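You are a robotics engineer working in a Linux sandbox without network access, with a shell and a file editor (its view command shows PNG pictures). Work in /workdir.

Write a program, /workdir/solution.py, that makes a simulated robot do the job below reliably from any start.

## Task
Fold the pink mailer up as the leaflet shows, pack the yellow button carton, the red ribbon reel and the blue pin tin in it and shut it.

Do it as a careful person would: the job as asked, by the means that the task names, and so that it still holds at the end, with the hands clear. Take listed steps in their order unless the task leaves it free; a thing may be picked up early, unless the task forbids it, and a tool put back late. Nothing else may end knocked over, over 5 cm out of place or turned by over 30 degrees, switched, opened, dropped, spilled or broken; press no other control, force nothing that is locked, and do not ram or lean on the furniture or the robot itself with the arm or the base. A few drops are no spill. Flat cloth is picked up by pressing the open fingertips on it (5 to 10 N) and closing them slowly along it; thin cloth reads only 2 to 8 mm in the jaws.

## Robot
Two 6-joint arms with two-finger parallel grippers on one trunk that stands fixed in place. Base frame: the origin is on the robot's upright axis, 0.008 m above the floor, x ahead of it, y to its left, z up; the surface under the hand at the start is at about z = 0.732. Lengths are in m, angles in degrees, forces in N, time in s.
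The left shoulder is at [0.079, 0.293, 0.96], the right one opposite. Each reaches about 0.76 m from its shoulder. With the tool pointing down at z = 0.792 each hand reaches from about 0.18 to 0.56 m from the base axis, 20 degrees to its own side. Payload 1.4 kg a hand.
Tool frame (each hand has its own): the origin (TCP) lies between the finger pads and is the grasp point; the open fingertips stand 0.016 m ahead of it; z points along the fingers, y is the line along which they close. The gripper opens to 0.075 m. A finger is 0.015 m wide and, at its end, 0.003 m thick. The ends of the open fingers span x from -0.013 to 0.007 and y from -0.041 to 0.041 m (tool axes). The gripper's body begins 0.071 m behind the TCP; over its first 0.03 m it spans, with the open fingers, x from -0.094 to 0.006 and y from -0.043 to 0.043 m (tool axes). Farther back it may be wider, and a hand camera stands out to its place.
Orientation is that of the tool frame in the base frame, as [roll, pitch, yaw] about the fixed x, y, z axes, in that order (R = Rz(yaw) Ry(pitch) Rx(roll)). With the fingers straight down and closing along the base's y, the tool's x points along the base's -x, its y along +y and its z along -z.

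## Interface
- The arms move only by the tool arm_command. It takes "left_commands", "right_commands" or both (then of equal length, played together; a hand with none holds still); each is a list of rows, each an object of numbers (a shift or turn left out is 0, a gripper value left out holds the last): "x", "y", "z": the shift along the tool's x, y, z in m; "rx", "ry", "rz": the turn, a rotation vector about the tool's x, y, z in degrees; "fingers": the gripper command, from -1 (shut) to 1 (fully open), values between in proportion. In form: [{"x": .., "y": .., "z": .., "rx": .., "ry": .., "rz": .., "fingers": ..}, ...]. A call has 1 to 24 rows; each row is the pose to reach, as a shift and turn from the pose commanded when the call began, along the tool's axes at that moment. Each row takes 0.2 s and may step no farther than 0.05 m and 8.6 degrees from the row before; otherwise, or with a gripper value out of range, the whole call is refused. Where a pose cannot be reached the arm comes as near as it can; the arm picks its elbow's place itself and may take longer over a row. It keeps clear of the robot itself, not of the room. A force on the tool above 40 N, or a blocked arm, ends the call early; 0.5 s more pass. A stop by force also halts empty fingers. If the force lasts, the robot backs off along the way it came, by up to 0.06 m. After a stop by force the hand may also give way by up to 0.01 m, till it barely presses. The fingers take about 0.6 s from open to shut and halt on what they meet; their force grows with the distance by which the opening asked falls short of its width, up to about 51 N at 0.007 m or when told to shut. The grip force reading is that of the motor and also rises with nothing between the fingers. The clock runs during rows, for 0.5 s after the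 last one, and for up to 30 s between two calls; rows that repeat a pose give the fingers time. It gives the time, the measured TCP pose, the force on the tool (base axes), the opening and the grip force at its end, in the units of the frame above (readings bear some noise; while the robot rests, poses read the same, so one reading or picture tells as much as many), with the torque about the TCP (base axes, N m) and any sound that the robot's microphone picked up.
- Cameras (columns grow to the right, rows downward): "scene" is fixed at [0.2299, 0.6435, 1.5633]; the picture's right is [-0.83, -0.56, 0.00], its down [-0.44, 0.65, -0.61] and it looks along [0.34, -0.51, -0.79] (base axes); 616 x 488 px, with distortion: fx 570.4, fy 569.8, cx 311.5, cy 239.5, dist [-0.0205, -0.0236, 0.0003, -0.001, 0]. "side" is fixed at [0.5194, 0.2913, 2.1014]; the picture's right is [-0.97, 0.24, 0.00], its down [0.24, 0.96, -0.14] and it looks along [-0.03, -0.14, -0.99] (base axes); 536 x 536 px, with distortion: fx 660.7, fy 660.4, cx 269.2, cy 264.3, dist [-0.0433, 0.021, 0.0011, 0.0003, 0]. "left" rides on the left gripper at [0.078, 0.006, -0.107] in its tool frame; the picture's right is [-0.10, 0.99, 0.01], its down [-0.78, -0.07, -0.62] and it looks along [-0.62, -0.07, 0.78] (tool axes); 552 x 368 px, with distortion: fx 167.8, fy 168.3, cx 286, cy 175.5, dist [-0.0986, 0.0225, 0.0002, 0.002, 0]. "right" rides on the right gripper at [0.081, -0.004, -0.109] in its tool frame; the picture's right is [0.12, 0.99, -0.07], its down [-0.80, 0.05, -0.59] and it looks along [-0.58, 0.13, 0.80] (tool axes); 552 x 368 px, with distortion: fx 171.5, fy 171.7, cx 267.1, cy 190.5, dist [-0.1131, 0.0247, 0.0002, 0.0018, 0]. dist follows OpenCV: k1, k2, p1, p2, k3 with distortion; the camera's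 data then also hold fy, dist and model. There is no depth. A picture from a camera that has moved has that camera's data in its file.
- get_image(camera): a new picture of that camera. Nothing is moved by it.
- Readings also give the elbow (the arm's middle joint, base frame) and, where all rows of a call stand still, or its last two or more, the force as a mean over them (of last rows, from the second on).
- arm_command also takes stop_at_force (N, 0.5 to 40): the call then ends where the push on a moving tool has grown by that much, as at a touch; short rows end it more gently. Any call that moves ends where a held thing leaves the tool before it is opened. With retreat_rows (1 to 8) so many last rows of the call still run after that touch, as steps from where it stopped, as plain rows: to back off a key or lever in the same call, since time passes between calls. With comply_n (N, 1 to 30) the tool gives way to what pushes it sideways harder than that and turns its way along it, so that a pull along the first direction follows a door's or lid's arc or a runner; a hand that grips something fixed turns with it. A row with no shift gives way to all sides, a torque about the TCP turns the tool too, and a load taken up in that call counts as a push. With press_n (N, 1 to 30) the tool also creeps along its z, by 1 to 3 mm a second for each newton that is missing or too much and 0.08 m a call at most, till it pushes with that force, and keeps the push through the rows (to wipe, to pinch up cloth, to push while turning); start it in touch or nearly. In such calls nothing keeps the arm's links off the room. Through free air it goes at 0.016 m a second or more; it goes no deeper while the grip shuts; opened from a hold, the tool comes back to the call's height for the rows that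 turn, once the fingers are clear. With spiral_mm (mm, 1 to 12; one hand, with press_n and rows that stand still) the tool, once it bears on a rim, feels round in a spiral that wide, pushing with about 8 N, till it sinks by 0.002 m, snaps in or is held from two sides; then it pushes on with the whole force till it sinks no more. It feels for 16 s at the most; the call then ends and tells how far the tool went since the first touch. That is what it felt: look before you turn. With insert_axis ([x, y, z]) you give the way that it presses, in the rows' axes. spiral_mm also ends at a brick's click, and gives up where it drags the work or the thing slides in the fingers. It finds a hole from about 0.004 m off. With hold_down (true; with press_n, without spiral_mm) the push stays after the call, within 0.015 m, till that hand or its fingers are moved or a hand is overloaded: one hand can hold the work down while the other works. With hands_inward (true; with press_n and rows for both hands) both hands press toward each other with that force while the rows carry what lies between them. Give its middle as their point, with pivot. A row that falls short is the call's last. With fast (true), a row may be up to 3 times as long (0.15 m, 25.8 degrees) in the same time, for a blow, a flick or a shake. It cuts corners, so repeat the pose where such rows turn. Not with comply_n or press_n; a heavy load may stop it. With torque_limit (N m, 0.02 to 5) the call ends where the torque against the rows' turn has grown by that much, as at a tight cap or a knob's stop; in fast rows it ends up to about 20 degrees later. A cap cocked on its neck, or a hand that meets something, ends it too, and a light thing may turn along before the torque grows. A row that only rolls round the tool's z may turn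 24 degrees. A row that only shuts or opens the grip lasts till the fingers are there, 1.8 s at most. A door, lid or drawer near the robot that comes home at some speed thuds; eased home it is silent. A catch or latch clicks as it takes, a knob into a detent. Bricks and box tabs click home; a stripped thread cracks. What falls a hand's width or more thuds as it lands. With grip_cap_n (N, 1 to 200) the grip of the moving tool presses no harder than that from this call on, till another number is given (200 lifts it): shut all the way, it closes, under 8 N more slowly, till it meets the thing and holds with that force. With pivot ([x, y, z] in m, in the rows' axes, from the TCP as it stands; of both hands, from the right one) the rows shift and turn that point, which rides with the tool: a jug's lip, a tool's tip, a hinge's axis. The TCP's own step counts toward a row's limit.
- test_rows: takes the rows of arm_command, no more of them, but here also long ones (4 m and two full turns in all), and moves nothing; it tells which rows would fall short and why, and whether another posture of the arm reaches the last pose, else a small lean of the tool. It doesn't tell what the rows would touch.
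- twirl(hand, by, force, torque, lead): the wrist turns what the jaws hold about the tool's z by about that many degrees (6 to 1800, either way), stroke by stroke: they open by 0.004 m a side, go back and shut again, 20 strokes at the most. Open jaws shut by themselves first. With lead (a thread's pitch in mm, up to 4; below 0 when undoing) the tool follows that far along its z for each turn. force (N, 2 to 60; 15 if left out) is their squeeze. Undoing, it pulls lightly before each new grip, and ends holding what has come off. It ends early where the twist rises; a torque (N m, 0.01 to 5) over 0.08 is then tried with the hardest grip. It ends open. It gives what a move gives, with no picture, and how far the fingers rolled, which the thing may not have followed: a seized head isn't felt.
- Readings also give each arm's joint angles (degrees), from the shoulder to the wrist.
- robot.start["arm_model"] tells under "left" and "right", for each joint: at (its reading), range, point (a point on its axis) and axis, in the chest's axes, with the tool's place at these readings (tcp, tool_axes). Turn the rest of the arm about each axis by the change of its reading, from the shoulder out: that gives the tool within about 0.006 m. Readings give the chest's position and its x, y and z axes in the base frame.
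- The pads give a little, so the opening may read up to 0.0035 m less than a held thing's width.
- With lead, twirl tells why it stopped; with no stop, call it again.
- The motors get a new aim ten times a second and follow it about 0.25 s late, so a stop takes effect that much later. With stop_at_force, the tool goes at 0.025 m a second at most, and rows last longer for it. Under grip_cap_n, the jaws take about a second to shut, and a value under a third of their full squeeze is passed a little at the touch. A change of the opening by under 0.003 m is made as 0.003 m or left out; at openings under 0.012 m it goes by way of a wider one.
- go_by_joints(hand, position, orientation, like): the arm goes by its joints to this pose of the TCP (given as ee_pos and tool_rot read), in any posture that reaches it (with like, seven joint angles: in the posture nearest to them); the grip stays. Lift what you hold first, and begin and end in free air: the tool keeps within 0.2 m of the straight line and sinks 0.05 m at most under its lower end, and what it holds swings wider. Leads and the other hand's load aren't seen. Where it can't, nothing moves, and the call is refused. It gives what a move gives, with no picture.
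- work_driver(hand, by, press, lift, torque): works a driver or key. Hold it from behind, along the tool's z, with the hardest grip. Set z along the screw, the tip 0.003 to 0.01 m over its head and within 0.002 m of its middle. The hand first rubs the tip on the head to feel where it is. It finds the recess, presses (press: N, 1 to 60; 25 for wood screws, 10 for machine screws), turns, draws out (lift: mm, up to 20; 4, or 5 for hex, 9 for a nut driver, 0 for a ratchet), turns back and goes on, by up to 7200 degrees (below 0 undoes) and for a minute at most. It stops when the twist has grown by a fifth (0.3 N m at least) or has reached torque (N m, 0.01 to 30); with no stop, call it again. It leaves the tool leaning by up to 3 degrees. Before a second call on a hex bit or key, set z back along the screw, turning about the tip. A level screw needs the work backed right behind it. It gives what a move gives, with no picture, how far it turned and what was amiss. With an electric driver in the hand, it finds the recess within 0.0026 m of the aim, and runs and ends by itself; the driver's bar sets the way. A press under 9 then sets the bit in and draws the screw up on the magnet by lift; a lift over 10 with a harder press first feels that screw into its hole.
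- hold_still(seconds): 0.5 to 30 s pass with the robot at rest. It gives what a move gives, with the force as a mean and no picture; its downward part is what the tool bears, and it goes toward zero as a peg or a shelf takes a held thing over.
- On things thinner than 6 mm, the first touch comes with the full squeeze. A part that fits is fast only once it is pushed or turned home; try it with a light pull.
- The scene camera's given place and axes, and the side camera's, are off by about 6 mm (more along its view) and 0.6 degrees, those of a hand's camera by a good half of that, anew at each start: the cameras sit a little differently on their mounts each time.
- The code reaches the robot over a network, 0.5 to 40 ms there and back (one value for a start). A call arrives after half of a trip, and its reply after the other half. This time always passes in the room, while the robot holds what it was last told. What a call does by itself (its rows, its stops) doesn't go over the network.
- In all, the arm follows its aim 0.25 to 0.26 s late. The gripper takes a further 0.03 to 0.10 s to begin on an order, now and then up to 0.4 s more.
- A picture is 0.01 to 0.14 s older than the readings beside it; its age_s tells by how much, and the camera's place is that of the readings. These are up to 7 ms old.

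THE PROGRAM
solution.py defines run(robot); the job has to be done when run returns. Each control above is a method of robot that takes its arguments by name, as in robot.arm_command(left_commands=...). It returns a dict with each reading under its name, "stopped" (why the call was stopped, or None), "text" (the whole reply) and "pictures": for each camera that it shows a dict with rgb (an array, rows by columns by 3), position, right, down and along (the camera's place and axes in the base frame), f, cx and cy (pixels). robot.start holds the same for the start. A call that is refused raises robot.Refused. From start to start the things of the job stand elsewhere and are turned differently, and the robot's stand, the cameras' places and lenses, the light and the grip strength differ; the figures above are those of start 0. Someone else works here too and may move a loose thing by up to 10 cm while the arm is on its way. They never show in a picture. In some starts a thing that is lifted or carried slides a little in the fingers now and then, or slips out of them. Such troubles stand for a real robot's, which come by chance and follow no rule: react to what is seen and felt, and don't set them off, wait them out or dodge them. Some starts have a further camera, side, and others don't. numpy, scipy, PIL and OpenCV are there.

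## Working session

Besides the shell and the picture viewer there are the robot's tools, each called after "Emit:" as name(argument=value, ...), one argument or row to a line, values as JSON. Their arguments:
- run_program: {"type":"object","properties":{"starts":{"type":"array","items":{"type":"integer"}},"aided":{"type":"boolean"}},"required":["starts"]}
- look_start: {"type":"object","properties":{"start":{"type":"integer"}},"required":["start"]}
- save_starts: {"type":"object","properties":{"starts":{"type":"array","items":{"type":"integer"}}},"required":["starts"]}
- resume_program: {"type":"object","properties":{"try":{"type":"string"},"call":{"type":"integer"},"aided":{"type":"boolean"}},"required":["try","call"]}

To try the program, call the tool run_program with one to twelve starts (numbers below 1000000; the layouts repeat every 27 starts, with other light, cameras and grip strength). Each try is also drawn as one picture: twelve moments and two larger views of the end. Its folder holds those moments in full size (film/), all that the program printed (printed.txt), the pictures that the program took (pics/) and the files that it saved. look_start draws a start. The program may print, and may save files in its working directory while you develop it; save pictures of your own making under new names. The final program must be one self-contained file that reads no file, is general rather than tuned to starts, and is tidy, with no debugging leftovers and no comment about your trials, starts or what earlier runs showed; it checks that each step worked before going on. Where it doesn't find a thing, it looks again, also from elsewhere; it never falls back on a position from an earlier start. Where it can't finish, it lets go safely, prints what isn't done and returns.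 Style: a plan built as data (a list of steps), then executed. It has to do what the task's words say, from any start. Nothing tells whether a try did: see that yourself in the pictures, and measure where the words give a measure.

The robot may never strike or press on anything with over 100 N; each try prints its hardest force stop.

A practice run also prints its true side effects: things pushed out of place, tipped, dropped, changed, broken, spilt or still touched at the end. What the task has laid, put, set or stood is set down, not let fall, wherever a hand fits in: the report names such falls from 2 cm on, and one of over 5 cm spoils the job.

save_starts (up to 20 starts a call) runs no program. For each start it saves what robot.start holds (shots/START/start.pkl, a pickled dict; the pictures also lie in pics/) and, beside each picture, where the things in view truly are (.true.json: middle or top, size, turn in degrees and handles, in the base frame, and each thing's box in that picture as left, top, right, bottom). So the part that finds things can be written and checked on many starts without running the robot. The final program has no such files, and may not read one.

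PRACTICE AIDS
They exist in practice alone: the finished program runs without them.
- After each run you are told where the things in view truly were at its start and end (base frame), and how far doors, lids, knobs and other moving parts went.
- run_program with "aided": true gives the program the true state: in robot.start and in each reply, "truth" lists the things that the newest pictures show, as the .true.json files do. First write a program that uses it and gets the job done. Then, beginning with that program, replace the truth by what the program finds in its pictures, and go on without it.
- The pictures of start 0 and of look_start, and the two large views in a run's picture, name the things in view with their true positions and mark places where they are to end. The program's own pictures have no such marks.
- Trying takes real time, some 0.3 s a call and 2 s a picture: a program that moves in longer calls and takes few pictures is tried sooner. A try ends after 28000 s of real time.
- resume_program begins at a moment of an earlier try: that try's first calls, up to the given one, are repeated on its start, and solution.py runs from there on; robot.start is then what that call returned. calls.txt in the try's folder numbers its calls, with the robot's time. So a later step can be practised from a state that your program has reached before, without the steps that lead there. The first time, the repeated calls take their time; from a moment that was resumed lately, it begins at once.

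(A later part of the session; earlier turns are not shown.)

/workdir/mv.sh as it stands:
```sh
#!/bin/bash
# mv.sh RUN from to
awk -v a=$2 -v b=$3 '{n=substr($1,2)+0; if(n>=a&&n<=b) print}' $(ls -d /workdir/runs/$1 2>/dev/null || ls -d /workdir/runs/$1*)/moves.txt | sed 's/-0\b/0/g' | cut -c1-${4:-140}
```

```bash
cd /workdir && cat src/g_survey.py src/j_lid.py
```

```text
from f_job import *


# ---------------------------------------------------------------- getting to know the place

FIRST_GUESS = Mailer(np.array([400., 130., 740.]), 0)

# Poses like those of the work, from which a hand's camera sights the blank: u, v, w, yaw, pitch, lean.
SIGHTS = [(0, 130, 190, 0, 0, 0), (-10, 90, 110, 0, 25, 0), (0, 140, 95, 0, 20, 38),
          (-50, 120, 100, 55, 10, 30), (60, 110, 100, 60, -5, 30), (20, 80, 130, 70, 25, 50),
          (90, 40, 150, 0, 25, 40), (30, 20, 100, 0, 0, 35), (-30, 20, 130, -90, -15, 25),
          (-50, 40, 100, -90, 0, 8), (60, 90, 100, -90, 5, 0), (50, 100, 110, -70, 45, 0),
          (40, 60, 170, -90, 50, 50), (0, 0, 120, -90, 10, 55), (-60, 30, 95, -90, 20, 35),
          (-20, 150, 130, -45, 10, 10)]
FAR_SIGHTS = {'left': [],
              'right': [(150, 260, 120, -30, 35, 0), (60, 330, 100, 50, 20, 0), (0, 300, 130, 0, 10, 0)]}


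def find_blank(job):
    """Finds the flat blank. From here on it is the measure of the room, and of the colours."""
    views = [job.view(name, (4, 10) if name in HANDS else (.6, 8)) for name in job.poses]
    guess = scan_place(FIRST_GUESS, views, 180, 66)
    mailer, quality, _ = fit(guess, views, np.r_[30, 30, 10, np.zeros(16)], (40, 30, 20, 12, 8, 4, 2))
    if quality < .5:
        job.frame = FIRST_GUESS
        raise Trouble('the blank is not in sight')
    job.mailer = job.frame = mailer
    points = mailer.place(BLANK.panel_at(BLANK.inside), BLANK.inside)
    for name, view in zip(job.poses, views):
        colour, plain = view.colours(points)
        if plain.sum() > 15:
            job.casts[name] = .7 * (np.median(colour[plain], axis=0) - (.25, .08, 0)) * (1, 1, 0)


def sight(job, name, slack):
    """A view with its camera's pose taken from the blank, and how firm that is; None if in doubt."""
    view = job.view(name, slack)
    _, quality, firm = fit(job.mailer, [view], np.zeros(19), (40, 28, 18, 10, 6, 4, 2, 2))
    return view, firm if quality > .6 else None


def calibrate(job):
    """Learns where the hands and all cameras truly are, and where the table is free."""
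    find_blank(job)
    blank, views = job.mailer, []
    job.frame = Mailer(np.clip(blank.origin, (370, 60, 0), (410, 120, np.inf)), 0)
    for hand in reversed(job.hands.values()):
        hand.swing(PARK.but((0, 50, 60)))
    for side, hand in job.hands.items():
        sights, poses = [], SIGHTS + FAR_SIGHTS[side]
        for pose in poses:
            hand.swing(Way(pose[:3], leaning(*pose[3:]), 75))
            view, firm = sight(job, side, (4, 20))
            if firm is not None:
                doubt = np.linalg.inv(firm + .01 * np.eye(6)) + np.diag(np.repeat([.18, .7], 3) ** 2)
                weights = np.linalg.cholesky(np.linalg.inv(doubt)).T
                sights.append((hand.readings, hand.running, view.axes, view.eye, weights))
                views.append(view)
                hand.calibrate(sights)
        if len(sights) < len(poses) / 2 or hand.calibrate(sights) > 2:
            raise Trouble(f'what the {side} camera saw does not agree')
        hand.swing(PARK.but((0, 50, 60)))
    for name in job.poses.keys() - HANDS:
        view, firm = sight(job, name, (.8, 12))
        job.poses[name] = view.axes, view.eye
        if firm is None:
            del job.poses[name]
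    job.table, job.frame = Table(blank, views), blank
    job.check(4)


class Table:
    """Maps of how far each place is from the table's front edge, and from the things that stand on it."""
    CELL, CORNER, SIZE = 6, np.array([100, -450]), (130, 190)

    def __init__(self, blank, views):
        cells = np.indices(self.SIZE).reshape(2, -1).T * self.CELL + self.CORNER
        points = np.c_[cells, np.full(len(cells), blank.origin[2])]
        under = BLANK.panel_at((points - blank.origin) @ rot(Z, blank.yaw)) < 255
        colour, plain = map(np.array, zip(*(view.colours(points) for view in views)))
        hue = np.ma.median(np.ma.array(colour[..., :2], mask=np.dstack([~plain] * 2)), axis=0).filled(1)
        usual = np.median(hue[self.grown(under, 4).ravel() & ~under], axis=0)
        bare = (norm(hue - usual, axis=1) < .2) & (hue @ usual > .62 * usual @ usual)
        bare = self.grown(~self.grown(~bare, 1), 1)
        solid = self.grown(~self.grown(self.grown(under, 1) | bare, 1), 2)
        _, parts = cv2.connectedComponents(np.uint8(~solid))
        free = self.grown(parts == self.at(parts, blank.origin), 1)
        hull = cv2.convexHull(cv2.findNonZero(np.uint8(free & bare)))
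        top = cv2.fillConvexPoly(np.zeros(self.SIZE, np.uint8), hull, 1)
        x, y = cells.T.reshape(2, *self.SIZE)
        beside = abs(y[0] - blank.origin[1]) < 200
        self.to_edge = x - np.polyval(np.polyfit(y[0, beside], x[top.argmax(0), 0][beside], 1), y)
        self.to_things = self.depth(free | (self.to_edge < 20))

    def grown(self, cells, count):
        return cv2.dilate(np.uint8(cells).reshape(self.SIZE), np.ones((3, 3)), iterations=count) > 0

    def depth(self, cells):
        """How far inside the cells each place is; below 0 outside them."""
        inside, outside = (cv2.distanceTransform(np.uint8(part), cv2.DIST_L2, 5) for part in (cells, ~cells))
        return self.CELL * (inside - outside - cells + .5)

    def at(self, cells, points):
        index = np.clip((points[..., :2] - self.CORNER) / self.CELL + .5, 0, np.subtract(self.SIZE, 1))
        return cells[tuple(np.moveaxis(index.astype(int), -1, 0))]

    def best_spot(self, mailer, needs):
        """Where the mailer stands on the table, clear of all else, and meets the needs best."""
        shape = replace(mailer, origin=0 * Z, yaw=0).balls()[:, :3]
        base, shape = shape[(abs(shape) < (125, 95, 3)).all(1)], shape[shape[:, 2] < 80]
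        room = np.array(needs.room)

        def gaps(chart, points, spot):
            return self.at(chart, points @ rot(Z, spot[2]).T + spot)

        def cost(spot):
            x, y, yaw = spot
            halfway = np.add(spot, (*mailer.origin[:2], mailer.yaw)) / 2
            clear = gaps(self.to_things, shape, spot).min()
            lacks = np.r_[(20 - clear) / 4, 6 - clear, (6 - gaps(self.to_things, shape, halfway).min()) / 2,
                          (4 - gaps(self.to_edge, base, spot).min()) / 2, (needs.least_x - x) / 2,
                          (room[:, 2] - gaps(self.to_things, room, spot)) / 6]
            return norm(np.r_[(x - 385) / 10, (y - needs.y) / 30, (yaw - y / 25) / 3, np.maximum(lacks, 0)])

        x, y, yaw = min(product(range(350, 471, 6), range(0, 281, 7), range(-12, 28, 3)), key=cost)
        return replace(mailer, origin=np.array([x, y, mailer.origin[2]]), yaw=yaw)


@dataclass
class Needs:
    """What a stage of the work asks of the mailer's place: the least x, the best y, and circles
    (u, v, radius) that the hands need free."""
    least_x: float
    y: float
    room: list


FOR_FRONT_WALL = Needs(382, 90, [(0, 160, 60)])
FOR_BACK_WALL = Needs(350, 90, [(-59, 200, 60), (100, -205, 25)])
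FOR_EARS = Needs(370, 90, [(245, 180, 65), (-35, 230, 72), (85, 230, 72)])
FOR_SIDE_WALL = {'right': Needs(376, 100, [(-12, -235, 40), (-59, 200, 70)]),
                 'left': Needs(376, 130, [(-90, 310, 65), (20, 310, 65), (-59, -170, 30)])}
FOR_PACKING = Needs(376, 20, [(-45, -80, 65), (45, -80, 70), (0, 200, 80), (140, 120, 60),
                              *((u, -160, 20) for u in (110, 160, 210, 260))])


def reaching(hand, place):
    """Shut fingertips at a place in the mailer's frame, leaning as that distance asks."""
    tip = hand.job.frame.origin + hand.frame @ place
    x, y, _ = tip - hand.pivots[0]
    pitch = interp(np.hypot(x, y), (180, 380, 670), (-18, 10, 44))
    return hand.from_room(tip, rot(Z, np.degrees(np.arctan2(y, x))) @ leaning(0, pitch, 0))


def slide_blank(job):
    """Slides the blank to the best spot with a fingertip on each side flap."""
    blank, hands = job.mailer, job.hands.values()
    spot = job.spot = job.table.best_spot(blank, FOR_FRONT_WALL)

    def both(height, push=0):
        job.play({hand: hand.track([reaching(hand, (0, 135, height)).but(force=-push * Z)]) for hand in hands})

    if blank.apart(spot) < 25:
        return
    for hand in hands:
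        hand.swing(reaching(hand, (0, 135, 35)))
    job.check()
    both(0)
    both(0, 7)
    ways = {hand: [] for hand in hands}
    for share in np.linspace(0, 1, int(blank.apart(spot) / 20) + 2):
        job.frame = Mailer(blank.origin + share * (spot.origin - blank.origin),
                           blank.yaw + share * (spot.yaw - blank.yaw))
        for hand in hands:
            ways[hand].append(hand.in_room(reaching(hand, (0, 135, 0))))
    for hand in hands:
        path = [hand.from_room(*pose) for pose in ways[hand]]
        ways[hand] = [b.but(force=2.8 * unit(b.place - a.place) - 7 * Z) for a, b in zip(path, path[1:])]
    job.play({hand: hand.track(ways[hand], speed=35) for hand in hands})
    both(0)
    both(40)
    job.mailer = spot
    job.look()
    if job.mailer.apart(spot) > 25:
        return 'the blank did not slide all the way'
from i_packing import *


# ---------------------------------------------------------------- the lid

HINGE = np.array([59, 5, 63.2])
POST = Way((-14, 30, 150), leaning(-90, 15, 34))
BESIDE_LID = Way((-4, 82, 70), leaning(90, 0, 42), 74)


def along(angle):
    """The direction of a panel that has come so far from upright toward the front."""
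    return rot(Y, -angle) @ Z


def fold_wing(hand):
    """Sweeps a wing inward, well past square. It is pushed low down, where the lid gives least."""
    def at(angle, push=0):
        give, height, radius = (interp(angle, (0, 12, 50, 100, 150), values) for values in (
            (lid - 4, lid + 6, lid + 8, 0, -9), (36, 36, 36, 48, 52), (40, 40, 40, 37, 37)))
        swung = rot(Z, angle)
        place = HINGE + 77 * Y + height * along(give) + swung @ (3, radius, 0)
        axes = leaning(interp(angle, (0, 120), (55, 70)), interp(angle, (0, 70, 150), (-15, -5, 35)), 52)
        return Way(place, axes, 0, -push * swung @ X)

    lid = hand.job.mailer.folds['lid']
    hand.swing(at(0).but((20, 42, 36)))
    hand.go(at(0).but(20 * X), speed=90)
    hand.follow([at(0)] + [at(angle, 2.8) for angle in (12, 26, 40, 55, 70, 85, 100)], within=8)
    hand.follow([at(angle, 2.5) for angle in (115, 130, 142, 151)], within=4)
    hand.job.wait(SETTING_TIME)
    hand.go(*(at(angle) for angle in (135, 115, 95, 80)), at(80).but((0, 60, 10)), speed=70)
    hand.park()
    hand.job.expect({f'{hand.side} wing': 88})
    hand.job.look(f'{hand.side} wing')


def bend_tuck(hand):
    """Takes the tuck flap by its faces and rolls it toward the front, leaving the lid upright."""
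    def at(lid, tuck, gap=0, twist=0):
        place = HINGE + 51 * Y + 114.6 * along(lid - 1) + 23 * along(lid + tuck - 1)
        return Way(place, leaning(-90, lid + tuck, 56), gap, torque=-twist * Y)

    now = hand.job.mailer.folds['lid'], hand.job.mailer.folds['tuck']
    hand.swing(at(*now, 40).back(75))
    hand.go(at(*now, 40), speed=80)
    hand.go(at(*now, 12), at(*now), grip=35)
    if not 1 < hand.width < 8:
        raise Trouble('the tuck flap is not between the fingers')
    hand.go(*(at(*stage, twist=.2) for stage in np.linspace(now, (-26, 106), 6)[1:]), spin=45)
    hand.job.wait(2 * SETTING_TIME)
    hand.go(at(-14, 86), at(-3, 68), at(-3, 68, 24), at(-3, 68, 24).back(75), speed=80, spin=50)
    hand.park()
    hand.job.expect({'lid': -4, 'tuck': 59})
    hand.job.look('lid', 'tuck')


def straddle(lid, tuck, on_tuck=0, on_lid=0, gap=None):
    """One finger outside the tuck flap, the other close behind the lid."""
    pitch, shutting, bending = np.clip(lid - 22, -8, 38), along(lid + 90), along(lid + tuck + 90)
    reach = 114.6 * along(lid) + 40 * along(lid + tuck) - HALF_CARD * bending
    gap = gap or (reach @ shutting + 3) / (along(pitch + 90) @ shutting)
    return one_finger(HINGE + reach, leaning(-90, pitch, 45), gap, X, on_tuck * bending + on_lid * shutting)


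def back_stop(push=0):
    """One fingertip on the table, the other against the top of the back wall."""
    return one_finger(np.array([68, 42, 1]), leaning(-10, -9, 48), 68, Z, -push * Z)


def take_tuck(hand):
    """Bends the tuck flap past square, while the other hand keeps the lid from falling forward."""
    job, other = hand.job, hand.other
    lid, tuck = job.mailer.folds['lid'] - 4, job.mailer.folds['tuck']
    over = straddle(lid, tuck, gap=65)
    other.swing(POST.but((-40, 90, 20)))
    hand.swing(over.but((0, 90, 35)))
    job.check()
    other.go(POST.but(-30 * X), POST, speed=90)
    hand.go(over.but(30 * Z), over.but(8 * Z), speed=80)
    stages = (lid + 2, tuck + 6, 1), (4, tuck + 8, 1.5), (7, 75, 2.5), (6, 86, 3.5), (6, 96, 4), (5, 104, 4)
    hand.follow([straddle(*stage, gap=65) for stage in stages] + [straddle(4, 112, 3.5, gap=48)], grip=25)
    other.go(POST.but(-30 * X), POST.but((-40, 150, 0)), speed=120)


def lower_lid(hand):
    """Brings the lid down with the tuck flap held in, while the other hand keeps the box from sliding back."""
    job, other = hand.job, hand.other
    other.swing(back_stop().but((32, 120, 50)))
    other.go(back_stop().but((32, 0, 8)), speed=100)
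    for start, end in (5, 40), (35, 70):
        job.expect({'lid': start, 'tuck': 116})
        job.look('lid', 'tuck')
        other.go(back_stop().but(5 * Z), back_stop(), back_stop(5), back_stop(10))
        hand.follow([straddle(angle, 111, 3, 2) for angle in range(start + 5, end + 1, 10)])


def raise_lid(hand):
    """Lifts a lid whose tuck flap has missed the box, with the fingertips under that flap."""
    def under(angle, push=0):
        inward = along(angle + tuck + 90)
        place = HINGE - 22 * Y + 114.6 * along(angle - 3) + 40 * along(angle + tuck - 3)
        return Way(place + interp(angle, (0, 55), (3, 28)) * inward, leaning(-90, 50, 24), 0, -push * inward)

    lid, tuck = hand.job.mailer.folds['lid'], hand.job.mailer.folds['tuck']
    hand.swing(under(lid).but((-30, 110, 30)))
    hand.go(under(lid).but((-45, 0, 10)), under(lid).but(-10 * X), speed=90)
    hand.go(*(under(angle, 2) for angle in np.linspace(lid, -50, 9)), speed=70)
    hand.job.wait(2 * SETTING_TIME)
    hand.go(under(-20), under(0), under(22), under(22).but(80 * Y), speed=80)
    hand.park()
    hand.job.expect({'lid': 4, 'tuck': 45})
    hand.job.look('lid', 'tuck')
    if hand.job.mailer.folds['lid'] > 20:
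        raise Trouble('the lid has not come up')


def tucked(mailer):
    return mailer.folds['lid'] + mailer.folds['tuck'] > 150


def gape(mailer, view):
    """How wide a band of shade shows between the lid and the nearer side wall."""
    side = np.sign((view.eye - mailer.origin) @ rot(Z, mailer.yaw) @ Y)
    strip = np.array(list(product(range(-45, -14, 5), side * np.arange(60, 90), [HINGE[2] + HALF_CARD])))
    colour, plain = view.colours(mailer.origin + strip @ rot(Z, mailer.yaw).T)
    return 30 * np.mean(plain & (colour[:, 2] < np.percentile(colour[:, 2], 90) - .15))


def shut_lid(hand):
    """Brings the lid down and presses it home."""
    def on_lid(lid, pitch, gap, push, radius=78):
        place = HINGE + radius * along(lid) - HALF_CARD * along(lid + 90)
        return one_finger(place, leaning(-90, pitch, 45), gap, -X, push * along(lid + 90))

    job = hand.job
    if tucked(job.mailer):
        hand.swing(on_lid(50, 3, 72, 0).but(30 * Z))
    else:
        take_tuck(hand)
        lower_lid(hand)
        hand.go(on_lid(73, 22, 50, 3), on_lid(75, 8, 58, 3), on_lid(78, 5, 72, 3), keep=True)
        hand.other.let_go()
    for stage in (84, 3, 72, 4, 86), (91, 3, 72, 6, 92), (91, 3, 72, 12, 92):
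        hand.go(on_lid(*stage))
    job.wait(2 * SETTING_TIME)
    hand.go(*(on_lid(angle, 3, 72, 0, 92) for angle in (90, 80, 60, 40)), on_lid(40, 3, 72, 0, 92).but((0, 90, 40)))
    hand.park()
    job.wait(SETTING_TIME)
    job.expect({'lid': 91, 'tuck': 89})
    close_views = [view for name, view in zip(job.poses, job.look('lid', 'tuck')) if name in HANDS]
    return 'the lid gapes' if min(gape(job.mailer, view) for view in close_views) > 3 else None
```

```bash
cd /workdir && cut -c1-190 runs/132_start62/log.txt | grep -v "'heard'" | head -70
```

```text
#123 92s [0] calibrate  ok 353,215,-21
#145 111s [1] slide_blank  FAIL the blank did not slide all the way 366,215,10
#171 123s [1] slide_blank  ok 367,212,21
#198 142s [2] lift_front left ok 367,212,21 front=19
#267 181s [3] fold_front right ok 367,211,21 front=82
#301 201s [4] make_room right ok 352,220,1 front=89
#340 229s [5] lift_back right ok 360,225,0 back=31
#346 233s [6] make_room right ok 378,217,3
#389 291s [7] fold_back left FAIL OutOfReach('the left hand cannot reach that far')['fold_back:140', 'go:137', 'track:125'] 379,217,3 front=78 Rbear=-9 back=141 Lbear=-9
#405 300s   look q0.88 0.6,-0.4,0.3 back 83/109
#411 304s   look q0.89 0.4,-0.5,0.2 back 83/109
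#421 308s   look q0.88 -1.3,-0.5,0.1 back 83/109
#425 308s   look q0.80 -0.5,-0.4,0.3 back 83/109
#436 349s [7] fold_back left FAIL OutOfReach('the left hand cannot reach that far')['fold_back:140', 'go:137', 'track:125'] 381,218,3 Rbear=-13 back=142 Lbear=-13
#452 358s   look q0.90 0.7,-0.7,0.7 back 85/110
#458 362s   look q0.91 0.5,-0.8,0.7 back 85/110
#468 366s   look q0.86 0.2,-1.0,0.6 back 86/110
#472 366s   look q0.83 0.9,-0.8,0.8 back 87/110
#483 407s [7] fold_back left FAIL OutOfReach('the left hand cannot reach that far')['fold_back:140', 'go:137', 'track:125'] 380,219,3 Rbear=-9 back=140 Lbear=-9
#499 416s   look q0.90 0.3,-0.1,0.3 back 85/107
#505 420s   look q0.90 0.1,-0.2,0.3 back 85/107
#538 474s   look q0.79 1.0,-0.4,0.6 Lbear -3/-10
#538 474s [7] fold_back left ok 378,219,4 back=83 Lbear=-10
#569 498s [8] fold_ear left back ok 378,219,4 back=73 Lbear=85
#608 526s [9] fold_ear left front ok 378,219,4 front=70 Lfear=83
#669 563s [10] fold_ear right back ok 378,219,4 Rbear=84 back=68
#702 589s [11] fold_ear right front ok 378,219,4 Rfear=85
#722 602s [12] make_room right FAIL Trouble('the front wall is not between the fingers')['hold:29'] 377,219,4 front=55 back=71 Lfear=80
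#748 621s [12] make_room right FAIL Trouble('the front wall is not between the fingers')['hold:29'] 399,208,7
#774 641s [12] make_room right FAIL Trouble('the front wall is not between the fingers')['hold:29'] 394,207,9
#800 660s [12] make_room right FAIL Trouble('the front wall is not between the fingers')['hold:29'] 390,207,11
#816 670s GAVE UP
#816 670s end real 1100 cpu 65
```

```bash
cd /workdir && cat src/hooks.py; ./mv.sh 132_start62 660 750 170
```

```text
"""development only: logging against the truth, saving, resuming"""
import pickle,glob,time,traceback,sys,copy
import z_plan as Zp
from z_plan import *
import f_job, e_hand
np.set_printoptions(precision=1,suppress=True,linewidth=220)
NAME={'front wall':'front','back wall':'back','tuck flap':'tuck'}
for w in HANDS: NAME.update({f'{w} outer wall':f'{w} outer',f'{w} wall top':f'{w} top',f'{w} inner wall':f'{w} inner',f'{w} lid wing':f'{w} wing'})
def short(k): p=k.split(); return k if len(p)==1 else p[0][0].upper()+(p[1][0]+p[2] if len(p)==3 else p[1])
f0=lambda v,n=0:','.join(f'{x:.{n}f}' for x in v)
class Spy:
    def __init__(s,robot):
        s.r=robot; s.start=robot.start; s.Refused=getattr(robot,'Refused',KeyError); s.n=s.k=0; s.T={}; s.ang={}; s.told={}; s.off=None; s.note(robot.start)
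    def note(s,o):
        if 'clock' in o: s.last=o
        for t in o.get('truth',[]):
            n=t['name'].replace('pink mailer ',''); s.T[n]=t
            if 'now' in t: s.ang[NAME.get(n,n)]=t['now']
    def __getattr__(s,k):
        if k.startswith('__'): raise AttributeError(k)
        def f(**kw):
            o=getattr(s.r,k)(**kw); s.n+=1
            if k=='test_rows':
                if 'short' in o['text']: log('SHORT',o['text'][:130])
                return o
            s.note(o)
            for p in o.get('pictures',{}).values(): p['n']=s.k; s.k+=1
            extra={k:v for k,v in o.items() if k not in s.start and 'allow a turn' not in k and 'mean force' not in k and k not in('stops so far','truth','taken')}
            if extra: log('EXTRA',extra)
            return o
        return f
SPY=None; JOB=None; OVERRIDE=False; SAVE=True
def log(*a): print(f"#{SPY.n} {SPY.last['clock']:.0f}s",*a,file=open('log.txt','a'))
def true_mailer():
    t=SPY.T['pink mailer']; m=Mailer(np.array(t['centre'])*1000,t['yaw']+90).folded(SPY.ang)
    if SPY.off: m=replace(m,origin=to_own(m.origin),yaw=m.yaw+SPY.off[1].yaw-SPY.off[0].yaw)
    return m
def to_own(p): a,b=SPY.off; return b.origin+rot(Z,b.yaw-a.yaw)@(p-a.origin)
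def changes():
    new={k:v for k,v in SPY.ang.items() if abs(v-SPY.told.get(k,0))>(1 if 'top' in k else 2.5)}; SPY.told.update(new); return ' '.join(f'{short(k)}={v:.0f}' for k,v in sorted(new.items()))
_look,_play,_fit,_attempt=Job.look,Job.play,f_job.fit,Zp.attempt
Q=[0]
def fit_(*a): r=_fit(*a); Q[0]=r[1]; return r
f_job.fit=fit_
def slim(v): return dict(picture={k:x for k,x in v.picture.items() if k!='rgb'},pose=v.pose,slack=v.slack,rods=v.rods,cast=v.cast)
def look(job,*scans,**kw):
    before=job.mailer; views=_look(job,*scans,**kw); m=job.mailer; t=None
    if SPY.T:
        if not SPY.off: SPY.off=(true_mailer(),before)
        t=true_mailer(); bad={k:t.folds[k] for k in m.folds if abs(m.folds[k]-t.folds[k])>6}; d=np.r_[(m.origin-t.origin)[:2],m.yaw-t.yaw]
        if bad or abs(d).max()>1.9 or Q[0]<.65: log(f'  look q{Q[0]:.2f}',f0(d,1),*[f'{short(k)} {m.folds[k]:.0f}/{v:.0f}' for k,v in bad.items()])
        if OVERRIDE and bad: job.mailer=job.frame=m.folded(bad)
    if SAVE: pickle.dump(dict(n=SPY.n,views=[slim(v) for v in views],before=before,after=m,true=t,scans=scans,loose=set(job.loose),T=SPY.T,off=SPY.off),open('looks.pkl','ab'))
    return views
def play(job,tracks,grip=None):
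    try: _play(job,tracks,grip)
    finally:
        out=[]
        for h in tracks:
            tip,_,pv,sp=h.true(h.angles); give=np.hstack([cross(sp,tip-pv),50*sp])/1000/STIFFNESS[:,None]; eff=np.linalg.lstsq(give,h.load+h.goal-h.angles,rcond=.02)[0][:3]@h.frame
            out.append(f"{h.side[0]} {f0((tip-job.frame.origin)@h.frame)} e{f0((tip-h.true(h.goal)[0])@h.frame)} f{f0(eff)} g{h.width:.0f}")
        fr=[f for f in traceback.extract_stack() if '/src/' in f.filename and f.filename.split('/')[-1][0] in 'ghij' and 'hooks' not in f.filename]
        c=''
        if SPY.off: t=true_mailer(); c='c'+f0(np.r_[(t.origin-job.frame.origin)@rot(Z,job.frame.yaw),t.yaw-job.frame.yaw])
        print(f"#{SPY.n}",f'{fr[-1].name}:{fr[-1].lineno}' if fr else '-',*out,c,changes(),file=open('moves.txt','a'))
def attempt(job,step):
    a0=dict(SPY.ang); r='?'
    try: r=_attempt(job,step); return r
    except Exception as e: r=repr(e)[:150]+str([f'{f.name}:{f.lineno}' for f in traceback.extract_tb(e.__traceback__) if 'hooks' not in f.filename][1:4]); raise
    finally:
        m=job.mailer
        log(f'[{PLAN.index(step) if step in PLAN else ""}]',step.action.__name__,step.side or '',*[d for d in step.details if isinstance(d,str)],'FAIL '+r if r else 'ok',f0(np.r_[m.origin[:2],m.yaw]) if m else '',*[f'{short(k)}={v:.0f}' for k,v in SPY.ang.items() if abs(v-a0.get(k,0))>2.5])
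Job.look,Job.play,Zp.attempt=look,play,attempt
import g_survey
_gfit,_cal=g_survey.fit,Arm.calibrate
def gfit(*a):
    r=_gfit(*a); v=a[1][-1]; print(f'fit q{r[1]:.2f}',f0(turn(v.axes@v.pose[0].T),1),f0(v.eye-v.pose[1]),file=open('cal.txt','a')); return r
def cal(s,sights): r=_cal(s,sights); print(f'  cal {r:.2f}',file=open('cal.txt','a')); return r
g_survey.fit,Arm.calibrate=gfit,cal
_table=Table.__init__
def table(s,blank,views): pickle.dump((blank,[slim(v) for v in views]),open('table.pkl','wb')); _table(s,blank,views)
Table.__init__=table
def save(job,i):
    r,job.robot=job.robot,None; pickle.dump(dict(job=job,i=i,clock=SPY.last['clock'],spy={k:getattr(SPY,k) for k in('n','T','ang','told','off')},holding={s:[k for k,v in vars(Zp).items() if v is h.holding][0] if h.holding else None for s,h in job.hands.items()}),open('states.pkl','ab')); job.robot=r
def pickles(f):
    f=open(f,'rb')
    while True:
        try: yield pickle.load(f)
        except EOFError: return
def begin(robot,run=None):
    global SPY,JOB
    SPY=Spy(robot)
    if robot.start['clock']<1: JOB=Job(SPY); return JOB,0
    q=np.array(robot.start['left_joint angles'])[JOINTS]
    d=min((d for f in glob.glob(f'/workdir/runs/{run}*/states.pkl') for d in pickles(f)),key=lambda d:abs(d['clock']-robot.start['clock'])+10*abs(d['job'].hands['left'].readings-q).sum())
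    JOB=d['job']; JOB.robot=SPY; vars(JOB).setdefault('fallen',set()); SPY.__dict__.update(d['spy']); SPY.note(robot.start); log('resumed',d['i'],d['clock'],f0(JOB.hands['left'].readings-q,1))
    for s,k in d['holding'].items(): JOB.hands[s].holding=k and vars(Zp)[k]
    return JOB,d['i']
def main(robot,run=None,until=99,override=False,tries=None,plan=None):
    global OVERRIDE; OVERRIDE=override
    job,i=begin(robot,run); t=time.time()
    try:
        for i,step in list(enumerate(PLAN))[i:until] if plan is None else enumerate(plan,i):
            if tries: step.tries=min(step.tries,tries if step.tries<6 else 8)
            if Zp.carry_out(job,step,PLAN[:i]): log('GAVE UP'); break
            save(job,i+1)
    except Exception: log('CRASH',traceback.format_exc()[-700:])
    log('end real %.0f cpu %.0f'%(time.time()-t,time.process_time())); return job
#660 fold_ear:162 r 37,58,19 e0,2,1 f1,-2,-2 g0 c-1,0,0,0 Rbear=142
#663 fold_ear:164 r 15,160,59 e0,-1,1 f0,0,0 g0 c-1,0,0,0 Rbear=84
#665 fold_ear:165 r 3,189,134 e3,-1,4 f0,0,-1 g0 c-1,0,0,0 back=68
#671 fold_ear:159 r -2,172,80 e-2,2,0 f0,0,0 g0 c-1,0,0,0 
#673 fold_ear:160 r -92,135,13 e-4,3,-1 f4,-3,-2 g0 c-1,0,0,0 
#675 fold_ear:161 r -61,130,18 e4,-2,4 f2,0,-2 g0 c-1,0,0,0 front=76 Rfear=14
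#677 fold_ear:161 r -63,131,16 e2,-1,2 f0,1,-2 g0 c-1,0,0,0 Rfear=12
#679 fold_ear:161 r -50,131,14 e0,0,-1 f1,0,0 g0 c-1,0,0,0 Rfear=24
#681 fold_ear:161 r -40,125,14 e-3,0,-2 f1,0,0 g0 c-1,0,0,0 Rfear=36
#683 fold_ear:161 r -30,115,15 e-4,1,-2 f1,-1,0 g0 c-1,0,0,0 Rfear=56
#685 fold_ear:161 r -22,102,18 e-1,1,0 f0,-2,-1 g0 c-1,0,0,0 Rfear=79
#687 fold_ear:161 r -17,85,20 e2,-1,2 f0,-2,-1 g0 c-1,0,0,0 Rfear=101
#689 fold_ear:162 r -23,72,18 e0,0,0 f0,-1,-1 g0 c-1,0,0,0 Rfear=119
#691 fold_ear:162 r -30,61,18 e0,0,0 f-1,-1,-1 g0 c-1,0,0,0 front=73 Rfear=135
#693 fold_ear:162 r -36,56,19 e1,1,1 f-1,-1,-1 g0 c-1,0,0,0 Rfear=145
#696 fold_ear:164 r -24,160,57 e1,-1,-1 f0,0,1 g0 c-1,0,0,0 front=70 Rfear=85
#698 fold_ear:165 r 0,191,130 e0,1,0 f0,0,0 g0 c-1,0,0,0 
#704 hold:20 l -1,128,-1 e1,-2,4 f0,0,-1 g0 c-1,0,0,0 
#706 hold:20 l -5,162,86 e3,2,1 f-1,-1,-1 g0 c-1,0,0,0 
#708 hold:20 l 2,190,130 e2,0,0 f0,1,0 g0 c-1,0,0,0 
#714 hold:24 l -67,71,106 e-2,-1,0 f0,1,0 g49 c-1,0,0,0 
#720 hold:26 l -70,36,31 e-5,-2,1 f1,0,0 g49 c20,-13,17,2 front=45
#722 hold:27 l -58,36,32 e1,-2,2 f0,1,0 g0 c24,-14,0,3 back=71 front=55 Lfear=80
#724 - l -58,35,32 e0,0,0 f0,0,0 g0 c24,-14,0,3 
#726 - l -58,69,116 e0,-1,-2 f-1,2,2 g0 c21,-13,0,3 front=61
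#728 - l 1,191,129 e1,1,-1 f0,0,1 g0 c21,-13,0,3 
#730 - r 2,190,131 e0,0,1 f0,0,0 g0 c21,-13,0,3 
#732 - r -14,206,228 e0,-2,4 f0,1,-1 g0 c21,-13,0,3 
#734 - r -3,194,128 e-3,4,-2 f0,0,0 g0 c21,-13,0,3 
#740 hold:24 l -69,71,105 e-4,-1,-1 f0,0,2 g49 c0,0,0,-1 
#746 hold:26 l -62,37,32 e3,-1,2 f0,-1,0 g49 c-4,0,0,1 front=50
#748 hold:27 l -58,37,32 e1,-1,2 f0,0,-1 g0 c-4,0,0,1 front=61
#750 - l -57,37,32 e0,0,0 f0,0,0 g0 c-4,0,0,1 
```

```bash
cd /workdir && for r in runs/131_* runs/132_* runs/114_* runs/113_*; do echo "$r: $(grep -E '\[(3|7|8|9|10|11|12)\].* ok' $r/log.txt | sed -E 's/^#[0-9]+ [0-9]+s \[([0-9]+)\].* ok ([-0-9,]+)/\1:/' | sed -E 's/[LR][bf]ear=[-0-9]+//g' | tr '\n' ' ' | tr -s ' ')"; done 2>/dev/null
```

```text
runs/131_start54: 3: front=82 7: front=78 back=83 8: back=72 9: front=70 10: 11: 12: front=89 
runs/131_start55: 3: front=81 7: front=78 back=85 8: back=73 9: front=72 10: 11: 12: front=89 
runs/131_start56: 3: front=80 7: front=79 back=84 8: back=72 9: front=73 10: 11: 12: front=89 
runs/131_start59: 3: front=80 7: front=78 back=84 8: back=75 9: front=70 10: 11: 12: front=90 
runs/131_start60: 3: front=82 7: front=80 back=85 8: back=74 9: front=72 10: 11: 12: front=89 
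runs/131_start63: 3: front=80 7: front=78 back=84 8: back=74 9: front=71 10: 11: 12: front=89 
runs/131_start64: 3: front=80 7: front=80 back=84 8: back=75 9: front=71 10: back=72 11: 12: front=90 
runs/131_start66: 3: front=83 7: front=81 back=85 8: back=74 9: front=72 back=69 10: back=74 11: front=75 12: front=90 
runs/132_start57: 3: front=82 7: front=78 back=85 8: back=76 9: front=70 10: 11: 12: front=89 
runs/132_start58: 3: front=81 7: front=79 back=83 8: back=73 9: front=71 back=70 10: back=74 11: 12: front=88 
runs/132_start60: 3: front=83 7: front=82 back=85 8: back=75 9: front=73 10: 11: 12: front=89 
runs/132_start61: 3: front=82 7: front=79 back=86 8: back=75 9: front=70 10: 11: 12: front=90 
runs/132_start62: 3: front=82 7: back=83 8: back=73 9: front=70 10: back=68 11: 
runs/132_start65: 3: front=82 7: back=85 front=80 8: back=76 9: front=72 10: 11: 12: front=90 
runs/132_start66: 3: front=83 7: front=82 back=85 8: back=75 9: front=75 10: 11: 12: front=90 
runs/132_start67: 3: front=83 7: front=79 back=84 8: back=76 9: front=71 10: back=73 11: back=69 12: front=89 
runs/114_start27: 3: front=82 7: 8: back=73 9: front=72 10: 11: front=75 back=67 12: front=89 
runs/114_start30: 3: front=81 7: front=78 back=85 8: back=75 9: front=68 10: 11: front=72 12: front=88 
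runs/114_start31: 3: front=82 7: front=79 back=86 8: back=73 9: front=70 10: back=76 11: front=73 12: front=88 
runs/114_start34: 3: front=83 7: front=80 back=85 8: back=74 9: front=73 back=71 10: back=75 11: 12: front=90 
runs/114_start37: 3: front=80 7: front=78 back=87 8: back=77 9: front=70 10: 11: 12: front=90 
runs/114_start39: 3: front=74 7: front=73 back=85 8: back=75 9: front=66 10: 11: front=69 12: front=90 
runs/114_start43: 3: front=81 7: front=79 back=84 8: back=74 9: front=71 10: 11: 12: front=90 
runs/114_start44: 3: front=82 7: front=82 back=85 8: back=75 9: front=73 10: 11: 12: front=90 
runs/114_start47: 3: front=83 7: front=80 back=84 8: back=74 9: front=71 10: 11: back=66 12: front=90 
runs/114_start49: 3: front=83 7: front=80 back=86 8: back=78 9: front=69 10: 11: front=72 back=73 12: front=89 
runs/114_start50: 3: front=82 7: front=80 back=82 8: back=73 9: front=71 10: 11: 12: front=89 
runs/114_start51: 3: front=82 7: front=80 back=83 8: back=73 9: front=73 10: 11: 12: front=90 
runs/113_start33: 
runs/113_start35: 
runs/113_start48: 
runs/113_start52: 
```

```bash
cd /workdir && cat tmp/pv.py; cat tmp/lk.py; sed -n '712,728p' runs/132_start62/calls.txt | cut -c1-200; ls runs/132_start62/film
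```

```text
"""pv.py run:n:cam ... -> tmp/a.png (plain pictures)"""
import sys; sys.path[:0]=['/workdir/tmp']
from lk import *
ims=[]
for a in sys.argv[1:]:
    run,n,cam=a.split(':'); d=min(looks(run),key=lambda d:abs(d['n']-int(n)))
    for v in views(run,d):
        if v.name==cam:
            im=v.picture['rgb'][...,::-1]
            if cam not in HANDS:
                x,y=np.clip(v.project(d['after'].origin+(40,-80,30))-(165,110),0,np.array(im.shape[1::-1])-(330,220)).astype(int); im=im[y:y+220,x:x+330]
            ims.append(cv2.resize(im,(480,320),interpolation=cv2.INTER_CUBIC))
while len(ims)%3: ims.append(0*ims[0])
cv2.imwrite('tmp/a.png',np.vstack([np.hstack(ims[i:i+3]) for i in range(0,len(ims),3)]))
"""offline looks: L=looks(run); views(run,d); draw"""
import sys,pickle,glob,time; sys.path[:0]=['/workdir/src','/workdir/tmp']
from hooks import *
def looks(run): return list(pickles(f'/workdir/runs/{run}/looks.pkl'))
_F={}
def files(run):
    if run not in _F: _F[run]=sorted((f for f in glob.glob(f'/workdir/runs/{run}/pics/*.png') if not f.split('/')[-1].startswith('000_')),key=lambda f:int(f.split('/')[-1].split('_')[0]))
    if 'resumed' in open(f'/workdir/runs/{run}/log.txt').readline(): return _F[run][1:]
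    return _F[run]
def views(run,d):
    V=[]
    for v in d['views']:
        f=files(run)[v['picture']['n']]; p=dict(v['picture'],rgb=cv2.imread(f)[...,::-1]); V.append(View(p,v['pose'],v['slack'],v['rods'],v['cast'])); V[-1].name=f.split('_')[-1][:-4]
    return V
def draw(view,m,size=460,zoom=2):
    im=cv2.resize(view.picture['rgb'][...,::-1],None,fx=zoom,fy=zoom,interpolation=cv2.INTER_CUBIC); e=Edges(view,m); o,c=e.search(2)
    for q,s,k in zip(e.pixel,e.outline,c): cv2.circle(im,(int(q[0]*zoom+1),int(q[1]*zoom+1)),1,((255,0,0) if s else (0,160,0)) if k>.3 else (0,255,255),-1)
    x,y=np.clip(view.project(m.origin+30*Z)*zoom-size/2,0,np.array(im.shape[1::-1])-size).astype(int)
    return im[y:y+size,x:x+size]
if __name__=='__main__':
    run=sys.argv[1]; L=looks(run); ims=[]
    for n in sys.argv[2:]:
        d=min(L,key=lambda d:abs(d['n']-int(n))); ims.append(np.hstack([draw(v,d['true'] or d['after'],400,1.5) for v in views(run,d)]))
    cv2.imwrite('/workdir/tmp/a.png',np.vstack(ims))
712 594.3 s get_image
713 594.5 s test_rows
714 597.1 s arm_command
715 597.1 s get_image
716 597.1 s get_image
717 597.1 s get_image
718 597.1 s get_image
719 597.4 s test_rows
720 599.1 s arm_command
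721 599.1 s test_rows
722 601.6 s arm_command
723 601.6 s test_rows
724 602.8 s arm_command
725 602.8 s test_rows
726 604.3 s arm_command
727 604.3 s test_rows
728 606.9 s arm_command
00_0s.png
01_68s.png
02_134s.png
03_201s.png
04_259s.png
05_362s.png
06_424s.png
07_532s.png
08_589s.png
09_611s.png
10_650s.png
11_670s.png
```

```bash
cd /workdir && python3 tmp/pv.py 132_start62:718:left 132_start62:718:right 132_start62:718:scene 132_start62:744:left 132_start62:744:right 132_start62:744:scene; for r in runs/13[12]_*; do echo $r; grep -E 'hold:2[467]' $r/moves.txt | sed -n '4,6p' | cut -c1-120; done
```

```text
runs/131_start54
#547 hold:24 l -67,73,107 e-2,1,1 f0,-1,-1 g48 c-1,0,0,0 
#553 hold:26 l -70,38,30 e-5,-0,-0 f1,-2,-0 g48 c-1,-0,0,1 
#555 hold:27 l -59,36,30 e-0,-2,0 f0,1,1 g3 c-2,-1,0,-0 front=90
runs/131_start55
#539 hold:24 l -67,71,107 e-2,-1,1 f-0,2,-1 g48 c-1,0,0,-0 
#545 hold:26 l -67,38,29 e-2,0,-1 f0,0,1 g48 c-1,-0,0,-0 
#547 hold:27 l -58,37,30 e1,-1,-0 f-0,1,0 g2 c2,-0,0,-0 front=90
runs/131_start56
#545 hold:24 l -67,72,106 e-2,-0,-0 f-0,0,1 g49 c-1,-0,0,1 
#551 hold:26 l -68,37,31 e-3,-1,1 f1,-0,-1 g49 c-1,-1,0,1 
#553 hold:27 l -58,37,30 e1,-1,0 f-0,1,0 g3 c0,1,0,1 front=90
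runs/131_start59
#543 hold:24 l -66,72,106 e-1,0,-1 f0,-1,1 g49 c0,1,0,-1 
#549 hold:26 l -70,37,30 e-5,-1,0 f1,-1,-1 g49 c0,0,0,-1 
#551 hold:27 l -57,36,31 e2,-2,1 f0,1,-1 g3 c2,1,0,-1 front=90
runs/131_start60
#574 hold:24 l -68,73,108 e-3,1,1 f1,-0,-2 g49 c-2,1,0,-1 
#580 hold:26 l -67,38,29 e-2,-0,-1 f0,0,1 g49 c-2,-0,0,-1 
#582 hold:27 l -57,37,31 e2,-1,1 f0,1,-0 g3 c1,-0,1,-1 front=89
runs/131_start63
#557 hold:24 l -67,72,106 e-2,-0,-0 f0,0,-0 g49 c-1,1,0,0 
#563 hold:26 l -70,38,28 e-5,0,-2 f0,-1,1 g49 c-1,1,0,0 
#565 hold:27 l -58,38,30 e1,-0,-0 f0,0,0 g2 c1,2,0,0 front=90
runs/131_start64
#559 hold:24 l -65,72,107 e-0,-0,0 f-0,-0,0 g51 c-0,0,0,-0 
#565 hold:26 l -71,38,28 e-6,0,-2 f0,1,1 g51 c-0,0,0,-0 
#567 hold:27 l -56,37,30 e3,-1,-0 f-0,2,1 g2 c3,1,0,-0 front=90
runs/131_start66
#567 hold:24 l -63,70,108 e2,-2,1 f-0,2,-0 g49 c-0,1,0,-1 
#573 hold:26 l -70,40,28 e-5,2,-2 f1,0,-0 g49 c-1,0,0,-1 
#575 hold:27 l -58,39,30 e1,1,0 f1,-1,-1 g2 c1,1,0,-1 front=90
runs/132_start57
#609 hold:24 l -65,73,107 e-0,0,-0 f-0,1,-0 g49 c0,-1,0,0 
#615 hold:26 l -69,37,29 e-4,-1,-1 f0,1,1 g49 c0,-1,0,0 
#617 hold:27 l -57,39,31 e2,1,1 f0,-1,-1 g3 c2,2,0,0 front=90
runs/132_start58
#559 hold:24 l -68,73,105 e-3,1,-2 f0,-1,1 g48 c-1,1,0,-0 
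#565 hold:26 l -70,40,27 e-5,2,-3 f0,-0,1 g48 c-1,0,0,-0 
#567 hold:27 l -56,39,29 e3,1,-1 f-0,-0,1 g2 c3,2,0,-0 front=89
runs/132_start60
#590 hold:24 l -68,70,106 e-3,-2,-0 f-0,3,-0 g49 c-1,0,0,-1 
#596 hold:26 l -70,36,28 e-5,-2,-2 f-0,3,2 g49 c-1,-0,0,-1 
#598 hold:27 l -60,37,30 e-1,-1,0 f0,1,-0 g3 c-2,1,0,-1 front=90
runs/132_start61
#539 hold:24 l -67,73,104 e-2,0,-2 f-1,0,2 g51 c-1,0,0,0 
#545 hold:26 l -68,40,28 e-3,2,-2 f0,-1,1 g51 c-1,-0,0,0 
#547 hold:27 l -58,38,29 e1,0,-1 f0,0,1 g2 c1,1,0,0 front=90
runs/132_start62
#714 hold:24 l -67,71,106 e-2,-1,-0 f-0,1,0 g49 c-1,0,0,-0 
#720 hold:26 l -70,36,31 e-5,-2,1 f1,-0,0 g49 c20,-13,17,2 front=45
#722 hold:27 l -58,36,32 e1,-2,2 f-0,1,-0 g0 c24,-14,0,3 back=71 front=55 Lfear=80
runs/132_start65
#533 hold:24 l -67,73,108 e-2,0,1 f0,-1,-1 g49 c-1,1,0,0 
#539 hold:26 l -69,38,30 e-4,-0,0 f1,0,-1 g49 c-1,0,0,0 
#541 hold:27 l -56,38,32 e3,0,2 f0,-2,-2 g2 c2,1,0,0 front=89
runs/132_start66
#561 hold:24 l -65,70,107 e-0,-3,0 f-0,3,0 g49 c0,-0,0,-0 
#567 hold:26 l -67,39,27 e-2,1,-3 f-0,1,3 g49 c-0,-0,0,-0 
#569 hold:27 l -59,38,28 e0,-0,-2 f-0,1,2 g2 c1,1,0,-0 front=90
runs/132_start67
#545 hold:24 l -65,72,107 e0,0,0 f-0,0,-0 g49 c-2,-1,0,-0 
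#551 hold:26 l -71,37,30 e-6,-1,-0 f0,1,-1 g49 c-1,-1,0,-0 
#553 hold:27 l -58,35,32 e1,-3,2 f-0,2,-2 g2 c1,-1,0,-0 front=90
```

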